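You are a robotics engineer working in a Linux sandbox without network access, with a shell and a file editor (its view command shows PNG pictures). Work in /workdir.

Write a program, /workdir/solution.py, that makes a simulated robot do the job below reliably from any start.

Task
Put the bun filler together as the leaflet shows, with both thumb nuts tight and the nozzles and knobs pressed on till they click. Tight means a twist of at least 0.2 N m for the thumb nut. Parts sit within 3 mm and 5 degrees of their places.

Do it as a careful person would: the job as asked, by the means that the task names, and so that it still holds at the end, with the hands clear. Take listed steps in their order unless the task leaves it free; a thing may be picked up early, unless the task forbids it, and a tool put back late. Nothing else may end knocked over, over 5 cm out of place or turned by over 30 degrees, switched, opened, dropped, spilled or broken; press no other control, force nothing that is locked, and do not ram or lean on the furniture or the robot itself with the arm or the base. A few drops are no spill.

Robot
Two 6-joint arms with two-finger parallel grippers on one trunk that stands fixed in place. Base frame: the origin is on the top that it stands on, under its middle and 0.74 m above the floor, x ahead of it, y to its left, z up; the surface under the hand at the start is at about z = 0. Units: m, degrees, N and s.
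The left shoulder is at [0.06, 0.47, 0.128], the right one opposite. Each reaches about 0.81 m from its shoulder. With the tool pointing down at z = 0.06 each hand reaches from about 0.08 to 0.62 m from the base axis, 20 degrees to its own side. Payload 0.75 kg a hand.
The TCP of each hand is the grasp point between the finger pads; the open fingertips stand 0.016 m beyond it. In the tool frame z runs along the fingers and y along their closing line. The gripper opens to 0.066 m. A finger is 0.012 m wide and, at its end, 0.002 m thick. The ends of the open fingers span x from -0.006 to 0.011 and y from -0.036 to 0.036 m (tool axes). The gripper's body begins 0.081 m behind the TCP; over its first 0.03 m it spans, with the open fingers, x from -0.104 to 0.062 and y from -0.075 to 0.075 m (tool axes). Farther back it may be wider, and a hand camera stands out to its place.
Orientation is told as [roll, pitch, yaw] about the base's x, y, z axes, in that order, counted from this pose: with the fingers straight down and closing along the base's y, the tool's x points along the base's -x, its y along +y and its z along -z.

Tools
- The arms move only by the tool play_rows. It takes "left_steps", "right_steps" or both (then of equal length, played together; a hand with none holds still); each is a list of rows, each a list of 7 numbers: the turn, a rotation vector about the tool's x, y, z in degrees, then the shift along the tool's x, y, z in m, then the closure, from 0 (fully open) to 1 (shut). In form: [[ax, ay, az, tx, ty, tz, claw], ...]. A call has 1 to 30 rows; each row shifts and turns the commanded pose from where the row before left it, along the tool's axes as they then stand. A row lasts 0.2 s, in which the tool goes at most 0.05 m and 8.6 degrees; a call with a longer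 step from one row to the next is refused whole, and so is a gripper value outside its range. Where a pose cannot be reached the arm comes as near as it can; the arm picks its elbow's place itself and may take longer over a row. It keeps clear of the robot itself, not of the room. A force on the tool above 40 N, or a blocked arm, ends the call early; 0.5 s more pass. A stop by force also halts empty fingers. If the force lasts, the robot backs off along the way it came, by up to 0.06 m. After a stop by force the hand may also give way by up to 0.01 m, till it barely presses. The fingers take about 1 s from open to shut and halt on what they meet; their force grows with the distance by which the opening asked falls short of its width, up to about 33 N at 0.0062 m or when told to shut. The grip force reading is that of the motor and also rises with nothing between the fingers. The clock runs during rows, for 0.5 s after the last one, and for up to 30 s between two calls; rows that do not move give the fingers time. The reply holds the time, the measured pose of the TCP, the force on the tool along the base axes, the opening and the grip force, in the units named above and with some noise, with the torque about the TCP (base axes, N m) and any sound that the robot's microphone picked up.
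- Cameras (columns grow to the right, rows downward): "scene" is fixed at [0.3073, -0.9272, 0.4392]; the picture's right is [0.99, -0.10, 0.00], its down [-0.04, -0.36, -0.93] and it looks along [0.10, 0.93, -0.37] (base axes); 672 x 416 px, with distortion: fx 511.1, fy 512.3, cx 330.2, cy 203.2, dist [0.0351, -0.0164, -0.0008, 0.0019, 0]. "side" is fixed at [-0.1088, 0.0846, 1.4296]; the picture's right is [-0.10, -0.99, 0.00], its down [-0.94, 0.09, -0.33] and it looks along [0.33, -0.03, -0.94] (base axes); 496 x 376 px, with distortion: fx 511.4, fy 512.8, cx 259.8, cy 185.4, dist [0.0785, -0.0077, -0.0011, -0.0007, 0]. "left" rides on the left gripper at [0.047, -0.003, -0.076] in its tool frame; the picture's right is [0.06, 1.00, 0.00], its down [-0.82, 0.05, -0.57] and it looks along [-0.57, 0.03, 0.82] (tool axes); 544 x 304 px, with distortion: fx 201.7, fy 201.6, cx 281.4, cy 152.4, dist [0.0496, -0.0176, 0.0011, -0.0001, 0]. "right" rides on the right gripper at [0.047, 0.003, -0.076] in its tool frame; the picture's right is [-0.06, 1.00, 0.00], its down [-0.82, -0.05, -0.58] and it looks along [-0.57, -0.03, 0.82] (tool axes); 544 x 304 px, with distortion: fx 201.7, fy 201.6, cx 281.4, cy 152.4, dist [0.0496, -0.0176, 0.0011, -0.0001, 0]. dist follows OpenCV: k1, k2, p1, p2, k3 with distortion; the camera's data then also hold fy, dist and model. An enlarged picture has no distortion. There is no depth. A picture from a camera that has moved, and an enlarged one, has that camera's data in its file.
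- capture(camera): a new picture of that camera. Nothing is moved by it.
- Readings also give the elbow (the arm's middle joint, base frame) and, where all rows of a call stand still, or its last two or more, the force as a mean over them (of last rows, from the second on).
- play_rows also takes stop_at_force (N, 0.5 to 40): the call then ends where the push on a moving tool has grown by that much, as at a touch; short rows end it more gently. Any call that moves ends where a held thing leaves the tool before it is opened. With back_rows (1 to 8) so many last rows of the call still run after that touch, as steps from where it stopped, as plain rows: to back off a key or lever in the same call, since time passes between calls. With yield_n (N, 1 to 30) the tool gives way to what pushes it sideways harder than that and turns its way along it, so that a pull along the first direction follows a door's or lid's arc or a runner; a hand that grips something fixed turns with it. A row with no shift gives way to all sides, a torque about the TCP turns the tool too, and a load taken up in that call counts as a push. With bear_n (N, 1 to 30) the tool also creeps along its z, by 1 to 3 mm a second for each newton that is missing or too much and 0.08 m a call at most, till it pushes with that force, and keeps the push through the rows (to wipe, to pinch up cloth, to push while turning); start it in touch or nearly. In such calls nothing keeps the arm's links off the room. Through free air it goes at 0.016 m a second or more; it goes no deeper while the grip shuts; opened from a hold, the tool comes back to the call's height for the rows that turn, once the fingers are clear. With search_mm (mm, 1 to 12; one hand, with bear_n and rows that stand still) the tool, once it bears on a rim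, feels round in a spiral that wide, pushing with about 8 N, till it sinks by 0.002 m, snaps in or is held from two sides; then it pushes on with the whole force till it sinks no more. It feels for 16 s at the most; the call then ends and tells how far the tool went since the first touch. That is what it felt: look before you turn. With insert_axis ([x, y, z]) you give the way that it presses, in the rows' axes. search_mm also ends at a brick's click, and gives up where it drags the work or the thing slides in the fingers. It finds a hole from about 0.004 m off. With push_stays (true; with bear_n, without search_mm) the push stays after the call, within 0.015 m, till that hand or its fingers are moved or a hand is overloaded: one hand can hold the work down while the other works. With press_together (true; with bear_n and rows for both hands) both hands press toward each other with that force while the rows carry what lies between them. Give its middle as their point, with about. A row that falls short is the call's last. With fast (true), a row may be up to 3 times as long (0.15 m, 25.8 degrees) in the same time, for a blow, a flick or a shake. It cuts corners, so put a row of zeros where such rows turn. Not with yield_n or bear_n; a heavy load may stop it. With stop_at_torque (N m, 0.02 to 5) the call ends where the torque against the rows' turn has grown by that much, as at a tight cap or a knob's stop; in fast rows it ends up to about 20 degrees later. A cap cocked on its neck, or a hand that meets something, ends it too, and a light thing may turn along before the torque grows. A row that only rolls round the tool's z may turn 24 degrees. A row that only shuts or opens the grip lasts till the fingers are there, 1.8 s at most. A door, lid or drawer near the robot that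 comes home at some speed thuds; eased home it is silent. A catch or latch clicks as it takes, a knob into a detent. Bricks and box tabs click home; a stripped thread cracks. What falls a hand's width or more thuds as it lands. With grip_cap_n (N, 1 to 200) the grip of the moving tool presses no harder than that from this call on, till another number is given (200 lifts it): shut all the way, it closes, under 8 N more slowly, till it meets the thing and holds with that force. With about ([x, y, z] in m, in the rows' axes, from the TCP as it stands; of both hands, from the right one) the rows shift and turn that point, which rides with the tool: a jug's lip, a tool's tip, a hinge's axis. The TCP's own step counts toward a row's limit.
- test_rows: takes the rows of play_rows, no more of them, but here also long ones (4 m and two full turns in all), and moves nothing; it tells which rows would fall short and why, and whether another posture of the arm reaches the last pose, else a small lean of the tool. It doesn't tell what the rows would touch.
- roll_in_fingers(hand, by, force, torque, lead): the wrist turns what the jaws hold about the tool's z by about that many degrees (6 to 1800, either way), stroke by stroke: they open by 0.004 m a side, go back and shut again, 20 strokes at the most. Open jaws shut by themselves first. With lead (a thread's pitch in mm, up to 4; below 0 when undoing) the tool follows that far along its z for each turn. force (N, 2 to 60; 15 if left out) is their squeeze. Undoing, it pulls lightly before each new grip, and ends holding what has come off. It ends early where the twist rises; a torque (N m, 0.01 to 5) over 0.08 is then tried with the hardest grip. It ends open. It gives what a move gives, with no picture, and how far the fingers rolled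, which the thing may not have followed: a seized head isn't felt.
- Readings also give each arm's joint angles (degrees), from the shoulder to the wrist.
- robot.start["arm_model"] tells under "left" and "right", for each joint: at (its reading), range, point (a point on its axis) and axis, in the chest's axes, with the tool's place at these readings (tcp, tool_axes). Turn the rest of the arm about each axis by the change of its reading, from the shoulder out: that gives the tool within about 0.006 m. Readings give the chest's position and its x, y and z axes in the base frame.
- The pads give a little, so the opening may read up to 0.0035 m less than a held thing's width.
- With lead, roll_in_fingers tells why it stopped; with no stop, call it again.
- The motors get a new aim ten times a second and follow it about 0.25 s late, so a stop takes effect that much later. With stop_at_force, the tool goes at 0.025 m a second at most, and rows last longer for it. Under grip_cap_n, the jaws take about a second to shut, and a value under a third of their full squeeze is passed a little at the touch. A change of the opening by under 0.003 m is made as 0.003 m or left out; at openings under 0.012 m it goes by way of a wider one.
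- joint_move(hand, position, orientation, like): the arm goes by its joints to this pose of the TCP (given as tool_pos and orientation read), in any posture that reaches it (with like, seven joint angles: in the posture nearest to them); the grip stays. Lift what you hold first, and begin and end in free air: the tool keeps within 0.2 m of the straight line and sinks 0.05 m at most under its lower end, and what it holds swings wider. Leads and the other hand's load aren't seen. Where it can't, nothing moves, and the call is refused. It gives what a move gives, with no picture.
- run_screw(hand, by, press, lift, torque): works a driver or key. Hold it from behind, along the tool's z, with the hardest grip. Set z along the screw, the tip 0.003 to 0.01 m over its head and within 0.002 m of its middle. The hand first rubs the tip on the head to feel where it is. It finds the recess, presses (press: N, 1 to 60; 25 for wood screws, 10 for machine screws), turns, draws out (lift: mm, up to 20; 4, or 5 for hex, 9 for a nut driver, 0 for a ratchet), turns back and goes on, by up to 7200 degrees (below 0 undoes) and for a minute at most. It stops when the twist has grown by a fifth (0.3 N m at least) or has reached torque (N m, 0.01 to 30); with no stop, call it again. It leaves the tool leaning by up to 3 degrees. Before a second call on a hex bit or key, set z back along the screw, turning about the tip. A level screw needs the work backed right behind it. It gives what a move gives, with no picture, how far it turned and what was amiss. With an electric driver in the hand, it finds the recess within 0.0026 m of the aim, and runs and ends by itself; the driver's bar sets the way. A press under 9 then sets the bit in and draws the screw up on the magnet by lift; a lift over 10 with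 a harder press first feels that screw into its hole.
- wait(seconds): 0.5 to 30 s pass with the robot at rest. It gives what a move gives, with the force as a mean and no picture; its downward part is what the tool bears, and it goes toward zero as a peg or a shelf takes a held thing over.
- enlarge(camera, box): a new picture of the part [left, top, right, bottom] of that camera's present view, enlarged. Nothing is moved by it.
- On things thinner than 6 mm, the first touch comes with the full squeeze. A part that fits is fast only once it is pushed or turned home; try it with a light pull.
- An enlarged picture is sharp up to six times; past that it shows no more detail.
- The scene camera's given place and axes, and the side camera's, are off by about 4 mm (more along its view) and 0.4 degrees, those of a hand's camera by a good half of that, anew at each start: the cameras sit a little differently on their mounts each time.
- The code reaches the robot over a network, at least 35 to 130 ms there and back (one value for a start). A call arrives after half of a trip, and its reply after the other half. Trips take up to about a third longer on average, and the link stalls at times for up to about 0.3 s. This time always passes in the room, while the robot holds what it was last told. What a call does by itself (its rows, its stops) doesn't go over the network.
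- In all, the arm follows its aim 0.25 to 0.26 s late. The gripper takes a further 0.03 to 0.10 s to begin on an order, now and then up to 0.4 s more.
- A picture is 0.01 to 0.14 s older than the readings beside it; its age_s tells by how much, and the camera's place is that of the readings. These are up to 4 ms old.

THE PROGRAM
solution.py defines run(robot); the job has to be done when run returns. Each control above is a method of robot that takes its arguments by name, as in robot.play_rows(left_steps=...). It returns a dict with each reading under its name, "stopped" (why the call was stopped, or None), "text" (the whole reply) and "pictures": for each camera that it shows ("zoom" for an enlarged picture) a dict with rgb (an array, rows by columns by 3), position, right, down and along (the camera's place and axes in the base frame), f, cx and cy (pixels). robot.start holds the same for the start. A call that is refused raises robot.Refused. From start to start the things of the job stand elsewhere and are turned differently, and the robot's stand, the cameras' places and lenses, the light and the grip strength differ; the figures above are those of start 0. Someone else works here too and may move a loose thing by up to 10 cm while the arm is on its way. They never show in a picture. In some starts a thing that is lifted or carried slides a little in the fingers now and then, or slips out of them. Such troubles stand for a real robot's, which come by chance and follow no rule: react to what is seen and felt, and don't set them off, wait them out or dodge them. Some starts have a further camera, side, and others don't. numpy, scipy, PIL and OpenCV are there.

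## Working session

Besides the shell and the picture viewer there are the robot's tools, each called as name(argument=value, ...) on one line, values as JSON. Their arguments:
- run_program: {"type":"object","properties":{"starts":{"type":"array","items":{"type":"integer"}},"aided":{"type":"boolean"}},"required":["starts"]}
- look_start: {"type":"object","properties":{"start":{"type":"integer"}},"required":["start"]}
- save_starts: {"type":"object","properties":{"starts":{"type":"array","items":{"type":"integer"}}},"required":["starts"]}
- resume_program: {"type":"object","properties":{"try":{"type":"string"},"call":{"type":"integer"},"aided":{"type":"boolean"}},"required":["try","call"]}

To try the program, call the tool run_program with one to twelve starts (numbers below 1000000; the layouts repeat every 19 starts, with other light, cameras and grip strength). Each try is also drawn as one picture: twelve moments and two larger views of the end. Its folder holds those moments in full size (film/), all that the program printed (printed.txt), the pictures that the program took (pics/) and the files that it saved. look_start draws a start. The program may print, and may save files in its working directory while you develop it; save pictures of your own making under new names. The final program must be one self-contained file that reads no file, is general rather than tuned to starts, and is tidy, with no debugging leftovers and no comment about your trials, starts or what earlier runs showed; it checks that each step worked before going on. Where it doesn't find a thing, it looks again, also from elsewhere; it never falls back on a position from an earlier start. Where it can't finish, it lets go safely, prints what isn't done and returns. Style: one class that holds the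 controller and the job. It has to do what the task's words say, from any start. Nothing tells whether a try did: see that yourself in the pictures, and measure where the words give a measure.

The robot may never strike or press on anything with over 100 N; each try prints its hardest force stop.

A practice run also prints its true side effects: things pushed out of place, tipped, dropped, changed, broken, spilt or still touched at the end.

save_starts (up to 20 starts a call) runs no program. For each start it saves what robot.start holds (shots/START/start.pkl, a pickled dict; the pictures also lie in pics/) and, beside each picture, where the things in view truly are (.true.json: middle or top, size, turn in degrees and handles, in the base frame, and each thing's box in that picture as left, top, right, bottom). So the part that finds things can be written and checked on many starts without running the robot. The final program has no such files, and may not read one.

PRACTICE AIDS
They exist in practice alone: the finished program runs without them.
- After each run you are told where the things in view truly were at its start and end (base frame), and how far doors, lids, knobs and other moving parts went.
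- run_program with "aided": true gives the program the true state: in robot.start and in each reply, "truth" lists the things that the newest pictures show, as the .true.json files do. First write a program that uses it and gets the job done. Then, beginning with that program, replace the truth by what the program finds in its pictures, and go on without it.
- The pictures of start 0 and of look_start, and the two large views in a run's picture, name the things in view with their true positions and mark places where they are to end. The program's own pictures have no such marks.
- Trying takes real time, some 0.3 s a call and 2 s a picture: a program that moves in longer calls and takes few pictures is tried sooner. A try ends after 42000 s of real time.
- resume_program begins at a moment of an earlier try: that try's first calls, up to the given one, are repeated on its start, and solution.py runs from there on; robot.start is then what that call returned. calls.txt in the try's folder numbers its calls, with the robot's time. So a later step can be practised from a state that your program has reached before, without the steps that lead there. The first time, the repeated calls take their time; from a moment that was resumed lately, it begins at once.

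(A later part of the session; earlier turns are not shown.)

```bash
cd /workdir; cat src/f_searching.py src/g_planning.py
```

```text
    # ------------------------------------------------------------ searching

    def lacks(self, kind):
        """Whether fewer parts of that kind are accounted for than the leaflet needs."""
        return sum(thing.kind is kind for thing in self.things) < sum(step.kind is kind for step in STEPS)

    def missing(self):
        return [kind for kind in KINDS.values() if self.lacks(kind)]

    def lose(self, thing, where, reason):
        self.things = [other for other in self.things if other is not thing]
        self.last_seen = where[:2, 3]
        raise RuntimeError(f"the {thing.kind.name} {reason}")

    def resting_spots(self, step):
        """Points on the table and on the filler's deck."""
        spots = grid(*TABLE, step)
        on_deck = BASE[0].distance(moved(inverse(self.base), spots + (0, 0, 0.02))) < 0
        spots[on_deck, Z] = DECK * MM
        return spots

    def overlooked(self, hand, q, points):
        """How well, from 0 to 1, the hand's camera sees each point from this posture."""
        tool = tool_at(hand, q)
        camera = tool @ self.arms[hand].mount
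        seen, rays = moved(inverse(camera), points), camera[:3, 3] - points
        good = np.clip((0.6 - length(rays)) / 0.22, 0, 1) * np.clip((unit(rays)[:, Z] - 0.5) / 0.25, 0, 1)
        good *= (np.abs(seen[:, :2]) < seen[:, 2:] * (1.15, 0.62)).all(1)
        fingers = [([FINGER], tool @ T) for T in finger_poses(FULL_OPENING)]
        good[good > 0] *= in_sight(camera[:3, 3], points[good > 0], fingers + self.bodies(self.things))
        return cv2.blur(good[None], (3, 1))[0] * good

    def search(self, looks=18):
        """Looks over the table, first where a part was last seen, until no part is missing."""
        cells = self.resting_spots(0.025) + (0, 0, 0.01)
        cells = cells[self.gaps(cells, self.things) > 5 * MM]
        middle, spread = (np.mean(TABLE, 0), 0.5) if self.last_seen is None else (self.last_seen, 0.11)
        wish = 0.01 + np.exp(-(length(cells[:, :2] - middle) / spread) ** 2)
        aims = grid((0.1, -0.39), (0.65, 0.45), 0.13) + (*self.random.uniform(-0.02, 0.02, 2), 0)
        options = [(hand, q) for hand in HANDS for aim in aims
                   for q in self.viewpoints(hand, aim, 0.3, (-15, 5, 25))[::3]]
        sights = np.array([self.overlooked(hand, q, cells) for hand, q in options])
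        for _ in range(looks):
            if not self.missing():
                break
            best = np.argmax(sights @ wish / [8 + np.abs(q - self.joints(hand)).max() for hand, q in options])
            hand, q = options[best]
            wish, sights[best] = wish * (1 - 0.85 * sights[best]), 0
            self.travel(hand, tool_at(hand, q))
            self.set_opening(hand, FULL_OPENING)
            view = self.look(hand)
            self.measure_leaflet(view)
            self.spot(view)
        self.last_seen = None
        corners = [moved(T, shape.box) for shapes, T in self.bodies() if shapes is not STANDS for shape in shapes]
        self.area = ConvexHull(np.vstack(corners)[:, :2] if self.area is None
                               else np.vstack([np.vstack(corners)[:, :2], self.area.points[self.area.vertices]]))

    def spot(self, view):
        """Takes a closer look at everything in a wide view that may be a missing part."""
        spots = self.resting_spots(0.004)
        rays = view.pose[:3, 3] - spots
        spots = spots[(length(rays) < 0.58) & (unit(rays)[:, Z] > 0.5)]
        colours = {kind.colour for kind in self.missing()}
        options = [guess for kind in KINDS.values() if kind.colour in colours
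                   for guess in guesses(view, kind, spots, view.bodies + self.bodies())
                   if guess.score > 0.3 and colour_share(view, kind, guess.pose) > 0.4]
        unlikely = 0.15 if self.last_seen is None else 0.04
        options.sort(key=lambda guess: unlikely * (guess.stance > 0) - guess.score)
        for guess in options[:]:
            if not self.missing() or guess.score < 0.42 + unlikely * (guess.stance > 0):
                break
            if any(guess is other for other in options) and self.may_stand(view, guess.kind, guess.pose):
                rivals = [other for other in options if length(other.middle - guess.middle) < 0.025]
                options = [other for other in options if length(other.middle - guess.middle) >= 0.025]
                self.identify(view.camera, {(other.kind.name, other.stance): other for other in rivals[::-1]}.values())

    def may_stand(self, view, kind, T):
        """Whether a part at T would be clear of all that is known, and mostly in sight."""
        points = moved(T, kind.skin[::len(kind.skin) // 60 + 1])
        return (np.percentile(self.gaps(points), 15) > -3 * MM and self.gaps(middle_of(kind, T)[None])[0] > 3 * MM
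                and in_sight(view.pose[:3, 3], points, view.bodies + self.bodies()).mean() > 0.65)

    def identify(self, camera, rivals):
        """Notes the part that an enlarged picture shows best, if it shows any of the rivals well."""
        rivals = sorted(rivals, key=lambda guess: -guess.score)[:6]
        view = self.look(camera, np.vstack([moved(guess.pose, guess.kind.frame) for guess in rivals]), False)
        fits = [(guess, self.examine(view, guess.kind, T, 4, self.bodies()))
                for guess in rivals for T in variants(guess)]
        guess, found = max(fits, key=lambda o: o[1].quality * o[1].extent ** 0.15 * (0.87 if o[0].stance else 1))
        unlikely = guess.stance > 0 or on_filler(guess.kind, found.pose)
        needed = 0.51 if unlikely else 0.41 if guess.kind.colour == "grey" else 0.46
        if found.quality > needed and self.lacks(guess.kind) and self.may_stand(view, guess.kind, found.pose):
            self.things.append(Record(kind=guess.kind, pose=at_rest(guess.kind, found.pose), state="loose"))

    @staticmethod
    def examine(view, kind, T, millimetres, bodies):
        """Fits a resting part; the quality counts its colour as well as its outline."""
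        found = seek(view, kind.shapes, T, table_doubt(kind, T, millimetres), bodies)
        found.quality *= min(colour_share(view, kind, found.pose, bodies) / 0.65, 1)
        return found

    # ------------------------------------------------------------ choosing grasps
    #
    # A site is a pose of the part, with the heights that it is lifted through there.  A hold is a
    # hand and the angle between that hand and the part's axis; it stays the same during a move.

    @staticmethod
    def site(kind, place, heights=(0, 0.025), care=1.0, askew=False):
        turns = spin(Z, np.arange(0, 360, 15 if kind.turned else 180) * DEG)
        skews = np.arange(len(SKEWS) if askew else 1)
        tools = (place @ turns @ kind.skews[skews, None]).reshape(-1, 1, 4, 4) @ kind.holds
        tilt, slant = np.arctan2(-tools[..., Z, X], -tools[..., Z, Z]) / DEG, np.abs(tools[..., Z, Y])
        usable = (tilt > -43) & (tilt < 53) & (slant < (0.3 if askew else 0.1))
        awkward = np.maximum(2 * np.abs(SKEWS[skews]).repeat(len(turns))[:, None], 15 * slant * askew)[usable]
        ways = lift(np.array(heights))
        costs = np.full((2, *usable.shape), np.inf)
        for cost, hand in zip(costs, HANDS):
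            q = joints_for(hand, ways[:, None] @ tools[usable])
            strain = care * (stretch(q).max(0) + (np.where(tilt[usable] < 0, 1.5, 1) * (tilt[usable] - 3) / 22) ** 2)
            strain += np.maximum(8 - joint_room(q).min(0) / DEG, 0) ** 2 / 25 + (np.abs(q[..., 5]).max(0) / 2.4) ** 4
            strain += crowding(hand, tools[usable])
            cost[usable] = np.where(joint_room(q).min(0) > 1 * DEG, 1 + strain + awkward, np.inf)
        foot = moved(place, kind.skin)[:, Z].min()
        return Record(place=place, tools=tools, ways=ways, costs=costs, checked={}, table=foot if foot < 0.01 else 0)

    def best_grasp(self, thing, site, hold):
        """The cost and the tool pose of the best way to have that hold at that site."""
        side, lean = divmod(hold, len(thing.kind.holds))
        costs, hand = site.costs[side, :, lean], HANDS[side]
        points = hand_points(min(thing.kind.width + 0.012, FULL_OPENING))
        best = np.inf, None
        for turn in np.argsort(costs):
            if costs[turn] >= best[0]:
                break
            tools = site.ways @ site.tools[turn, lean]
            q = joints_for(hand, tools)
            gap = self.clearance(hand, q, points, [thing]).min()
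            if gap > -3 * MM and moved(tools[0], points)[:, Z].min() > site.table + 0.8 * MM:
                cost = costs[turn] + (max(0.014 - gap, 0) / 0.007) ** 2 + (max(0.004 - gap, 0) / 0.0012) ** 2
                cost += self.misgiving(hand, q).max()
                best = min(best, (cost, site.tools[turn, lean]), key=lambda option: option[0])
        return best

    def easiest_move(self, thing, site, leans=None):
        """The best way to get the fingers round a part at a site, with any of these leans."""
        count, least = len(thing.kind.holds), site.costs.min(1).ravel()
        best = Record(cost=np.inf)
        for hold in np.argsort(least):
            if least[hold] < best.cost and (leans is None or hold % count in leans):
                cost, take = self.best_grasp(thing, site, hold)
                if cost < best.cost:
                    best = Record(thing=thing, cost=cost, hand=HANDS[hold // count], hold=hold, take=take)
        return best

    def rolling_grasp(self, nut, seat):
        """The hand and the tool pose in which a mere roll of the wrist turns a nut best, and its swing each way."""
        tilts = grid((-18, -18), (19, 19), 3) * DEG
        tools = seat @ lift(nut.kind.grip) @ twist(np.c_[0 * tilts, tilts]) @ DOWN @ lift(-GRIP[Z, 3])
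        options = []
        for hand in HANDS:
            q, above = joints_for(hand, lift(np.array([[0], [0.04]])) @ tools) * (1, 1, 1, 1, 1, 0)
            strain = 2 * stretch(q) + (length(tilts) / (11 * DEG)) ** 2
            options += [(strain[i], hand, q[i]) for i in np.flatnonzero(joint_room([q, above]).min(0) > 1 * DEG)]
        rolls, points, best = np.arange(-160, 161, 4) * DEG, hand_points(NUT_OPENING), (np.inf, None, None, None)
        for strain, hand, q in sorted(options, key=lambda option: option[0]):
            if strain + 1 > best[0]:
                break
            postures = q + np.outer(rolls, np.eye(6)[5])
            level, gap = np.abs(tool_at(hand, postures)[:, Z, Y]) < np.sin(8 * DEG), np.zeros(len(rolls))
            gap[level] = self.clearance(hand, postures[level], points, [nut])
            room = distance_transform_edt(np.r_[False, gap > 2 * MM, False])[1:-1].clip(max=16) - 1
            middle = np.argmax(room - 0.1 * np.abs(rolls))
            swing = 4 * DEG * room[middle]
            if room[middle] > 1:
                narrow = max(1 - gap[np.abs(rolls - rolls[middle]) <= swing].min() / 0.007, 0)
                cost = strain + 15 / room[middle] + narrow + self.misgiving(hand, postures[middle])
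                best = min(best, (cost, hand, tool_at(hand, postures[middle]), swing), key=lambda option: option[0])
        if best[1] is None:
            raise RuntimeError("there is no room to turn the thumb nut")
        return best[1:]

    def free_places(self, thing, stance, count=14):
        """Poses, well spread over the table, where the thing could be put down with room around it."""
        kind = thing.kind
        turns = np.arange(0, 360 if kind.turned else 180, 30) if stance[Z, Z] ** 2 < 0.9 or not kind.turned else [0]
        spots = grid((0.13, -0.4), (0.5, 0.41), 0.025)
        spots = spots[self.outside(spots) < -0.01]
        places = pose(place=spots)[:, None] @ spin(Z, np.array(turns) * DEG) @ stance
        outline = kind.skin[::len(kind.skin) // 40]
        room = self.gaps(moved(places, outline), [thing], 0.06).min(-1)
        merit = np.minimum(room.max(1), 0.05) - 0.1 * length(spots - (0.26, 0, 0))
        found = []
        for _ in range(count):
            best = merit.argmax()
            found += list(places[best, room[best] > max(0.016, min(room[best].max() - 0.01, 0.035))])
            merit[length(spots - spots[best]) < 0.07] = -np.inf
        return found

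    def seat_site(self, step):
        heights = np.linspace(0, step.over + 0.022, 4)
        return self.site(step.kind, self.base @ step.seat, heights, 2 if step.finish == "click" else 1.5)

    def resting_site(self, thing, askew=False):
        return self.site(thing.kind, thing.pose, (0, 0.025, 0.05), askew=askew)

    def plan(self, thing, step):
        """The first move on the cheapest way to the seat, straight or by way of the table."""
        kind = thing.kind
        sites = [self.resting_site(thing), self.seat_site(step)]
        best = self.cheapest_way(thing, sites)
        if best is None or best.cost > 6.5:
            sites[0] = self.resting_site(thing, askew=True)
            nearness = kind.stances[:, Z, Z] - thing.pose[Z, Z]
            sites += [self.site(kind, place) for stance in kind.stances[nearness > -0.1]
                      for place in self.free_places(thing, stance)]
            best = self.cheapest_way(thing, sites)
        return best

    def cheapest_way(self, thing, sites):
        count = len(sites)
        costs = np.array([site.costs.min(1).ravel() for site in sites])
        while True:
            for number, site in enumerate(sites):
                for hold, (cost, _) in site.checked.items():
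                    costs[number, hold] = cost
            graph = np.zeros((count + costs.shape[1],) * 2)
            graph[:count, count:] = np.where(np.isfinite(costs), costs, 0)
            total, after = dijkstra(graph, directed=False, indices=1, return_predecessors=True)
            if not np.isfinite(total[0]):
                return None
            way = [0]
            while way[-1] != 1:
                way.append(after[way[-1]])
            links = [(sites[min(pair)], max(pair) - count) for pair in zip(way, way[1:])]
            if all(hold in site.checked for site, hold in links):
                (source, hold), (target, _) = links[:2]
                return Record(thing=thing, cost=total[0], hand=HANDS[hold // len(thing.kind.holds)], hold=hold,
                              take=source.checked[hold][1], put=target.checked[hold][1],
                              place=None if target is sites[1] else target.place)
            for site, hold in links:
                if hold not in site.checked:
                    site.checked[hold] = self.best_grasp(thing, site, hold)
```

```bash
cd /workdir; cat src/h_handling.py
```

```text
    # ------------------------------------------------------------ measuring parts

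    def locate(self, hand, thing, millimetres):
        """Looks at a loose thing and corrects its pose."""
        corners = moved(thing.pose, thing.kind.frame)
        view = self.look(hand, np.vstack([corners + millimetres * MM, corners - millimetres * MM]), wide=False)
        found = self.examine(view, thing.kind, thing.pose, millimetres, self.bodies([thing]))
        if found.quality < 0.3:
            self.lose(thing, thing.pose, "is not where it was")
        thing.pose = at_rest(thing.kind, found.pose)

    def measure_hold(self, hand, view=None):
        """Corrects where the held part sits in the fingers."""
        self.check_hold(hand)
        arm, expected = self.arms[hand], self.held_pose(hand)
        kind, pads, bodies = arm.held.kind, inverse(arm.hold) @ GRIP, self.bodies()
        view = view or self.look(hand, moved(expected, kind.frame), wide=False)
        found = fit(view, kind.shapes, expected, doubt((1.2, 0.5, 1.2), (0.7, 2, 0.7), pads), bodies)
        slid = seek(view, kind.shapes, expected, doubt((3, 0.5, 4), (1, 7, 1), pads), bodies)
        found = slid if slid.quality > found.quality + 0.06 else found
        if found.quality > 0.3:
            arm.hold = inverse(self.tool(hand)) @ found.pose

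    def seated(self):
        return [thing for thing in self.things if thing.state == "seated"]

    def measure_filler(self, hand, view, near):
        """The filler's pose as this view has it, measured best near that pose on the filler."""
        arm = self.arms[hand]
        filler = BASE + [placed(thing.kind.shapes[0], thing.pose) for thing in self.seated()]
        bodies = [(thing.kind.shapes, thing.pose) for thing in self.things if thing.state == "loose"]
        bodies += [(arm.held.kind.shapes, self.held_pose(hand))] if arm.held else []
        found = seek(view, filler, self.base, doubt(2, 0.4, near), bodies)
        if found.quality < 0.3:
            shifted = seek(view, filler, self.base, doubt((8, 8, 2), (0.4, 0.4, 2), near), bodies)
            found = shifted if shifted.quality > found.quality + 0.08 else found
        if found.quality < 0.2:
            self.oriented = False
            raise RuntimeError("the filler's base is not where it was")
        slip = untwist(inverse(self.base @ near) @ found.pose @ near) * (0.5, 0.5, 0, 0, 0, 0.5)
        self.base = self.base @ near @ twist(slip) @ inverse(near)
        return found.pose

    def measure_seat(self, hand, step, view):
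        """Where the step's seat is, from the filler as it stands and from the parts that lead there."""
        arm, seated, filler = self.arms[hand], self.seated(), self.measure_filler(hand, view, step.seat)
        held = [(arm.held.kind.shapes, self.held_pose(hand))] if arm.held else []
        seat, tops = pose(place=(filler @ step.seat)[:3, 3]) @ spin(Z, heading(filler)), []
        for mate in seated:
            if mate.kind.name == step.mate and length((mate.pose - step.seat)[:2, 3]) < 0.03:
                bodies = [(thing.kind.shapes, filler @ thing.pose) for thing in seated if thing is not mate]
                seen = fit(view, mate.kind.shapes, filler @ mate.pose, doubt((0.7, 0.7, 0.2), 0.5), bodies + held)
                tops.append((inverse(seat) @ seen.pose @ lift(mate.kind.height))[:2, 3])
        if tops:
            turn = np.arctan((tops[1] - tops[0])[Y] / (tops[1] - tops[0])[X]) if len(tops) == 2 else 0
            seat = seat @ shift(*np.mean(tops, 0), 0) @ spin(Z, turn)
        return seat

    def line_up(self, hand, step):
        """Measures the held part and its seat in one picture; gives the seat."""
        corners = step.kind.frame * (1.2, 1.2, 1)
        mouth = moved(self.base @ step.seat @ lift(step.gate), step.kind.shapes[0].box * (1.2, 1.2, 0))
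        view = self.look(hand, np.vstack([moved(self.held_pose(hand), corners), mouth]))
        self.measure_hold(hand, view)
        if not self.grip_is_sound(hand, step):
            raise RuntimeError(f"the {step.kind.name} has shifted too far in the fingers")
        return self.measure_seat(hand, step, view)

    def placement(self, hand, thing, step):
        """Looks at a released part from aside; gives its pose against its seat."""
        kind, seat = thing.kind, self.base @ step.seat
        middle, bodies = middle_of(kind, seat), self.bodies([thing])
        reach = length(kind.shapes[0].box[0] - kind.shapes[0].box[-1]) / 2
        postures = np.vstack([self.viewpoints(hand, middle, distance + reach, (0, 15, 30), 0.025)
                              for distance in (0.13, 0.18)])

        def merit(q):
            tool = tool_at(hand, q)
            view = Record(pose=tool @ self.arms[hand].mount,
                          bodies=[([FINGER], tool @ T) for T in finger_poses(FULL_OPENING)])
            ray = view.pose[:3, 3] - middle
            return (outline(view, kind.shapes, seat, bodies)[2].sum() * length(ray[:2]) / length(ray) ** 2
                    / (2 + np.abs(q - self.joints(hand)).max()))

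        if len(postures):
            self.travel(hand, tool_at(hand, max(postures[::len(postures) // 40 + 1], key=merit)))
            self.set_opening(hand, FULL_OPENING)
        view = self.look(hand, moved(seat, kind.frame * 1.3))
        thing.state, thing.pose = "loose", seat
        filler = self.measure_filler(hand, view, step.seat)
        seat = filler @ step.seat
        bodies = [(BASE, filler)] + [(other.kind.shapes, filler @ other.pose) for other in self.seated()]
        found = fit(view, kind.shapes, seat, doubt((0.5, 0.5, 1.5), (1, 1, 0.5)), bodies)
        raised = seek(view, kind.shapes, seat @ lift(4 * MM), doubt((1, 1, 5), (3, 3, 1)), bodies)
        found = raised if raised.quality > found.quality + 0.06 else found
        if found.quality * min(colour_share(view, kind, found.pose, bodies) / 0.65, 1) < 0.3:
            self.seat_empty = True
            self.lose(thing, seat, "is not at its seat")
        error, sight = inverse(seat) @ found.pose, unit((inverse(seat) @ view.pose)[:3, 3] - (0, 0, kind.height / 2))
        depth = middle_of(kind, error)[:2] @ sight[:2] / max(sight[:2] @ sight[:2], 0.3)
        return shift(*-sight * np.clip(depth, -6 * MM, 6 * MM)) @ error

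    # ------------------------------------------------------------ taking and leaving parts

    def check_hold(self, hand):
        arm = self.arms[hand]
        thing, opening = arm.held, self.opening(hand) + 1.3 * MM
        if opening < max(thing.kind.width - 4.5 * MM, 3 * MM) or "left the tool" in (self.reply["stopped"] or ""):
            arm.held = None
            self.lose(thing, self.tool(hand), "is not between the fingers")

    def reach_for(self, hand, thing, tool, opening):
        """Brings the open fingers round a part, looking at it twice on the way; gives the tool pose."""
        grasp = inverse(thing.pose) @ tool
        top = moved(thing.pose, thing.kind.skin)[:, Z].max() - (tool @ GRIP)[Z, 3]
        self.set_opening(hand, opening)
        self.travel(hand, self.above(hand, tool, top + 0.04))
        self.locate(hand, thing, 6)
        self.settle(hand, lift(top + 0.009) @ thing.pose @ grasp, (2, 3), 3)
        self.locate(hand, thing, 1.5)
        self.settle(hand, thing.pose @ grasp, (1.8, 1.3))
        return thing.pose @ grasp

    def pick_up(self, move):
        hand, thing, kind, arm = move.hand, move.thing, move.thing.kind, self.arms[move.hand]
        self.reach_for(hand, thing, move.take, kind.width + 0.013)
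        self.set_opening(hand, 0, 2)
        hold = inverse(self.tool(hand)) @ thing.pose @ lift(kind.grip)
        righting = Rotation.from_rotvec(np.cross(hold[:3, Z], unit(hold[:3, Z] * (1, 0, 1)))).as_matrix()
        arm.hold = pose(righting @ hold[:3, :3], hold[:3, 3] * (1, 0, 1)) @ lift(-kind.grip)
        arm.held, arm.move, thing.state = thing, move, "held"
        self.check_hold(hand)
        if self.opening(hand) > kind.width + 3 * MM:
            self.release(hand, thing.pose)
            self.lose(thing, thing.pose, "is not what the fingers closed on")
        self.withdraw(hand)
        self.measure_hold(hand)

    def withdraw(self, hand):
        """Lifts the tool straight up, until what it holds is free of the filler."""
        arm, rise = self.arms[hand], 0.025
        for step in STEPS if arm.held else ():
            place = (inverse(self.base @ step.seat) @ self.held_pose(hand))[:3, 3]
            if step.kind is arm.held.kind and length(place[:2]) < 0.012:
                rise = max(step.over + 0.015 - place[Z], 0.01)
        self.drive(hand, self.raised(hand, self.tool(hand), self.tool(hand)[Z, 3] + rise), 0.4)

    def holding_at(self, hand, place):
        """The tool pose that has the held part at place, turned as nearly as may be as planned."""
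        arm = self.arms[hand]
        turn = heading(inverse(place) @ arm.move.put @ arm.hold)
        if not arm.held.kind.turned:
            turn = np.round(turn / np.pi) * np.pi
        return place @ spin(Z, turn) @ inverse(arm.hold)

    def height(self, hand, place):
        return self.held_pose(hand)[Z, 3] - place[Z, 3]

    def release(self, hand, place):
        """Opens the fingers and lifts them clear of the part."""
        arm = self.arms[hand]
        thing, top = arm.held, moved(self.held_pose(hand), arm.held.kind.skin)[:, Z].max()
        thing.state, thing.pose, arm.held = "loose", place, None
        self.set_opening(hand, thing.kind.width + 0.011, 2)
        self.glide(hand, lift(top + 0.02 - (self.tool(hand) @ GRIP)[Z, 3]) @ self.tool(hand))

    def put_down(self, move):
        hand = move.hand
        self.travel(hand, lift(0.02) @ self.holding_at(hand, move.place))
        self.measure_hold(hand)
        self.glide(hand, lift(-2.5 * MM) @ self.holding_at(hand, move.place), 0.2, free=False)
        self.release(hand, at_rest(move.thing.kind, self.held_pose(hand)))

    def set_aside(self, hand):
        """Puts the held part on a free place of the table."""
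        move = self.arms[hand].move
        thing = move.thing
        for stance in sorted(thing.kind.stances, key=lambda T: -T[Z, Z]):
            options = [(*self.best_grasp(thing, self.site(thing.kind, place), move.hold), place)
                       for place in self.free_places(thing, stance, 8)]
            cost, put, place = min(options, key=lambda option: option[0], default=(np.inf, None, None))
            if np.isfinite(cost):
                move.put, move.place = put, place
                return self.put_down(move)
        move.put, move.place = move.take, thing.pose
        self.put_down(move)

    # ------------------------------------------------------------ fitting parts

    def bear(self, hand, target, force):
        """Pushes down from that pose with about so many newtons."""
        ramp = np.linspace(0, force, int(force / 5) + 2)[1:]
        self.follow(hand, [joints_for(hand, target)] * len(ramp), push=ramp, rest=2)

    def press(self, hand, target, force):
        """Pushes ever harder, up to that force or a click, and eases off again."""
        for push in np.linspace(6, force, int(force / 3.1)):
            if self.clicked or not self.follow(hand, [joints_for(hand, target)], push):
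                break
        self.follow(hand, [joints_for(hand, target)] * 2, push=0.5)

    def stir(self, hand, target, radius):
        """Rubs the held part round a small circle while it bears lightly on what stops it."""
        angle = np.arange(1, 13) * np.pi / 3
        radii = radius * np.minimum(np.arange(12)[::-1] / 3, 1)
        circle = shift(radii * np.cos(angle), radii * np.sin(angle), 0) @ target
        self.follow(hand, joints_for(hand, circle), push=1)

    def sink(self, hand, seat, bottom, forces):
        """Lowers the held part to a height over its seat.  False if something holds it up."""
        home, floor = self.holding_at(hand, seat), bottom + 2.5 * MM
        for _ in range(30):
            if self.clicked or self.height(hand, seat) < floor:
                return True
            goal = max(self.height(hand, seat) - 0.01, bottom - 2 * MM)
            self.glide(hand, lift(goal) @ home, 0.25, free=False)
            stuck = self.height(hand, seat)
            if stuck > max(goal + 3 * MM, floor):
                self.stir(hand, lift(max(stuck - 5 * MM, bottom - 2 * MM)) @ home, 1.5 * MM)
                for force in (*forces, None):
                    if self.clicked or self.height(hand, seat) < max(stuck - 2.5 * MM, floor):
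                        break
                    if force is None:
                        return False
                    self.bear(hand, lift(stuck - MM) @ home, force)
        return False

    def insert(self, hand, step):
        """Works the held part down onto its seat, or to the start of its thread; gives the seat."""
        kind = step.kind
        bottom = {"set": 0, "click": CATCH_HEIGHT, "screw": THREAD_LENGTH}[step.finish]
        self.travel(hand, lift(step.over + 0.022) @ self.holding_at(hand, self.base @ step.seat))
        seat = self.line_up(hand, step)
        if step.over > step.gate:
            self.settle(hand, lift(step.over + 6 * MM) @ self.holding_at(hand, seat), (1.8, 3), 3)
        for attempt in range(12):
            dx, dy, turn = self.random.normal(size=3) * min(attempt // 2, 3) * 0.4
            aim = seat @ shift(dx * MM, dy * MM, 0) @ spin(Z, 0 if kind.turned else turn * DEG)
            if self.height(hand, seat) > step.gate:
                self.settle(hand, lift(step.gate + 4 * MM) @ self.holding_at(hand, aim), (1.2, 2.5))
            forces = (6,) if kind.top is None or bottom else (9, 15, 21)[:2 + (attempt > 0)]
            if not self.sink(hand, aim, bottom, forces):
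                stuck = self.height(hand, seat)
                clear = step.gate + 0.012 if stuck > step.gate - 5 * MM else stuck + 5 * MM
                self.glide(hand, lift(clear) @ self.holding_at(hand, seat), free=False)
                seat = self.line_up(hand, step)
                continue
            if step.finish != "screw":
                force = 28 if step.finish == "click" else 6 if kind.top is None else 16
                self.press(hand, self.holding_at(hand, aim), force)
            return seat
        raise RuntimeError(f"the {kind.name} does not go in")

    def grip_is_sound(self, hand, step):
        """Whether the held part sits in the fingers nearly as it was taken, and the arm still gets it to its seat."""
        arm, kind = self.arms[hand], step.kind
        planned = inverse(kind.holds[arm.move.hold % len(kind.holds)]) @ lift(kind.grip)
        actual = arm.hold @ lift(kind.grip)
        tools = lift(np.array([0, step.over + 0.022])) @ self.holding_at(hand, self.base @ step.seat)
        return (length((planned - actual)[:3, 3]) < 0.012 and planned[:3, Z] @ actual[:3, Z] > np.cos(20 * DEG)
                and joint_room(joints_for(hand, tools)).min() > -5 * DEG)

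    def press_top(self, thing, step, force):
        """Presses on a released part with the fingertips."""
        kind, site = thing.kind, self.seat_site(step)
        move = self.easiest_move(thing, site, np.argsort(kind.holds[:, Z, Z])[:17])
        if not np.isfinite(move.cost):
            raise RuntimeError(f"the {kind.name} cannot be reached from above")
        hand, (opening, height) = move.hand, kind.top
        touch = inverse(site.place) @ lift(height + 4 * MM - kind.grip) @ move.take
        proud = thing.pose[Z, 3] - site.place[Z, 3]
        self.set_opening(hand, opening)
        self.travel(hand, self.above(hand, site.place @ touch, kind.height - height + proud + 0.025))
        seat = self.measure_seat(hand, step, self.look(hand, moved(thing.pose, kind.frame * 1.5)))
        self.settle(hand, lift(kind.height - height + proud + 7 * MM) @ seat @ touch, (1.3, 2.5), 4)
        self.glide(hand, seat @ touch, 0.25, free=False)
        self.press(hand, seat @ touch, force)
        self.glide(hand, lift(kind.height - height + 0.03) @ seat @ touch)

    def tighten(self, nut, step):
        """Runs a nut down its stud, stroke by stroke.  True once it has twice withstood a firm twist.

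        Only the short strokes near the thread's end count: in a long one a finger may meet the hopper, and the
        pads would ride off a tight nut.  They slip on it with a twist that rises and falls along its ribs, so the
        strokes end at different angles.  None ends by a torque stop, after which the wrist would swing back.
        """
        seat = self.base @ step.seat
        hand, home, swing = self.rolling_grasp(nut, seat)
        height = np.clip(nut.pose[Z, 3] - seat[Z, 3], 0, THREAD_LENGTH + MM)
        nut.pose = at_rest(nut.kind, lift(height) @ seat)
        home = self.reach_for(hand, nut, home @ shift(-1.5 * MM, 0, 0), NUT_OPENING)
        home = lift(height + seat[Z, 3] - nut.pose[Z, 3]) @ home
        left, ahead, firm = height, 0, 0
        while firm < 2 and left > -4 * MM:
            short = left < LAST_TURNS
            back = min(swing, 25 * DEG) if short else swing
            self.roll(hand, -ahead - back)
            start, ahead = home @ spin(Z, -back), back * self.random.uniform(-0.2, 0.75) if short else back
            if length(self.miss(hand, start) * (1, 1, 0.7)) > 3 * MM:
                self.settle(hand, start, (1.5, 2.5), 4)
            self.set_opening(hand, 0)
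            if abs(self.opening(hand) - nut.kind.width) > 5 * MM:
                raise RuntimeError("the fingers miss the thumb nut")
            if left > max(height - 0.3 * MM, 0.7 * THREAD_LENGTH):
                self.follow(hand, [self.joints(hand)], push=2)
            self.roll(hand, back + ahead)
            loaded = self.wrist_torque(hand)
            self.set_opening(hand, NUT_OPENING)
            left -= THREAD_PITCH * (back + ahead) / (2 * np.pi)
            if self.wrist_torque(hand) - loaded > TIGHT:
                firm, left = firm + short, min(left, LAST_TURNS)
        self.roll(hand, -ahead)
        self.glide(hand, self.above(hand, self.tool(hand), 0.035))
        return firm == 2

    # ------------------------------------------------------------ the job

    def make_room(self):
        """Moves those parts to a free place that the growing filler would hem in before their turn."""
        for thing in list(self.things):
            site, present = self.resting_site(thing, askew=True), self.things
            turn = max(number for number, step in enumerate(STEPS) if step.kind is thing.kind)
            move = self.easiest_move(thing, site)
            self.things = present + [Record(kind=step.kind, pose=step.seat, state="seated") for step in STEPS[:turn]]
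            later, self.things = self.easiest_move(thing, site), present
            if later.cost > max(move.cost + 2, 8):
                self.pick_up(move)
                self.set_aside(move.hand)

    def fetch(self, step):
        """Gets a part for the step into a hand that can take it to its seat."""
        if self.lacks(step.kind):
            self.search()
        for _ in range(4):
            loose = [thing for thing in self.things if thing.kind is step.kind and thing.state == "loose"]
            in_the_way = [thing for thing in loose if on_filler(thing.kind, thing.pose)]
            moves = [move for thing in in_the_way or loose for move in [self.plan(thing, step)] if move]
            if not loose:
                raise RuntimeError(f"no {step.kind.name} is to be seen")
            if not moves:
                self.lose(loose[0], loose[0].pose, "cannot be reached where it was seen")
            move = min(moves, key=lambda option: option.cost)
            self.pick_up(move)
            if move.place is not None:
                self.put_down(move)
            elif self.grip_is_sound(move.hand, step):
                return
            else:
                self.set_aside(move.hand)
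        raise RuntimeError(f"the {step.kind.name} cannot be brought into a good grip")

    def left_at_seat(self, step):
        """A nut that sits on the step's stud, or a part that was lost over the seat and so may stand there."""
        seat = self.base @ step.seat
        for thing in self.things:
            if thing.state == "loose" and thing.kind is step.kind and step.finish == "screw":
                if length((thing.pose - seat)[:3, 3]) < THREAD_LENGTH + 3 * MM:
                    return thing
        if self.seat_empty or self.last_seen is None or length(self.last_seen - seat[:2, 3]) > 0.03:
            return None
        self.last_seen = None
        self.things.append(Record(kind=step.kind, pose=seat, state="loose"))
        return self.things[-1]

    def carry_out(self, step):
        """Fits one part and makes sure that it is home: by sight, and by its click or its twist."""
        if not self.oriented:
            self.get_bearings()
        thing, tight = self.left_at_seat(step), False
        if thing is None:
            self.fetch(step)
            thing, self.clicked, self.seat_empty = self.arms[self.hand].held, False, False
            self.release(self.hand, self.insert(self.hand, step))
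        for force in (24, 28, 31, None):
            error = self.placement(self.hand, thing, step)
            thing.pose = at_rest(thing.kind, self.base @ step.seat @ error)
            miss = middle_of(thing.kind, error) - middle_of(thing.kind, np.eye(4))
            upright, slack = error[Z, Z] > np.cos(4.2 * DEG), 2 * MM * self.clicked
            home = upright and length(miss[:2]) < 2.5 * MM + slack and miss[Z] < 2.2 * MM + slack
            viewpoint = self.hand, self.joints(self.hand)
            if home and {"set": True, "click": self.clicked, "screw": tight}[step.finish]:
                thing.state, thing.pose, self.seat_empty = "seated", step.seat, True
                return
            if force and step.finish == "screw" and miss[Z] < THREAD_LENGTH + 3 * MM:
                tight = self.tighten(thing, step)
            elif force and thing.kind.top is not None and miss[Z] < step.gate and (upright or force < 25):
                self.press_top(thing, step, force)
            else:
                raise RuntimeError(f"the {thing.kind.name} is not home")
            self.mishaps.append(viewpoint)

    def let_go(self):
        """Gets both hands empty and up."""
        for hand, arm in self.arms.items():
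            if not arm.held:
                self.set_opening(hand, min(self.opening(hand) + 0.008, FULL_OPENING))
            if arm.held or self.tool(hand)[Z, 3] < 0.18:
                self.withdraw(hand)
            if arm.held:
                self.set_aside(hand)

    def persist(self, action, *arguments):
        """Tries an action until it works, putting things right after each setback."""
        self.mishaps = []
        for attempt in range(ATTEMPTS):
            try:
                if attempt:
                    self.let_go()
                action(*arguments)
                return True
            except (RuntimeError, ValueError, self.robot.Refused) as setback:
                print("Setback:", setback)
                self.mishaps += [(self.hand, self.joints(self.hand))] if self.hand else []
        return False

    def work(self):
        done = 0
        if self.persist(self.get_bearings) and self.persist(self.search):
            self.persist(self.make_room)
            while done < len(STEPS) and self.persist(self.carry_out, STEPS[done]):
                done += 1
        self.persist(self.park)
        left = [step.kind.name for step in STEPS[done:]]
        print("Not fitted: " + ", ".join(left) if left else "The bun filler is put together.")

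    def park(self):
        self.let_go()
        for hand in HANDS:
            self.move_clear(hand, self.home(hand))


def run(robot):
    BunFillerAssembler(robot).work()
```

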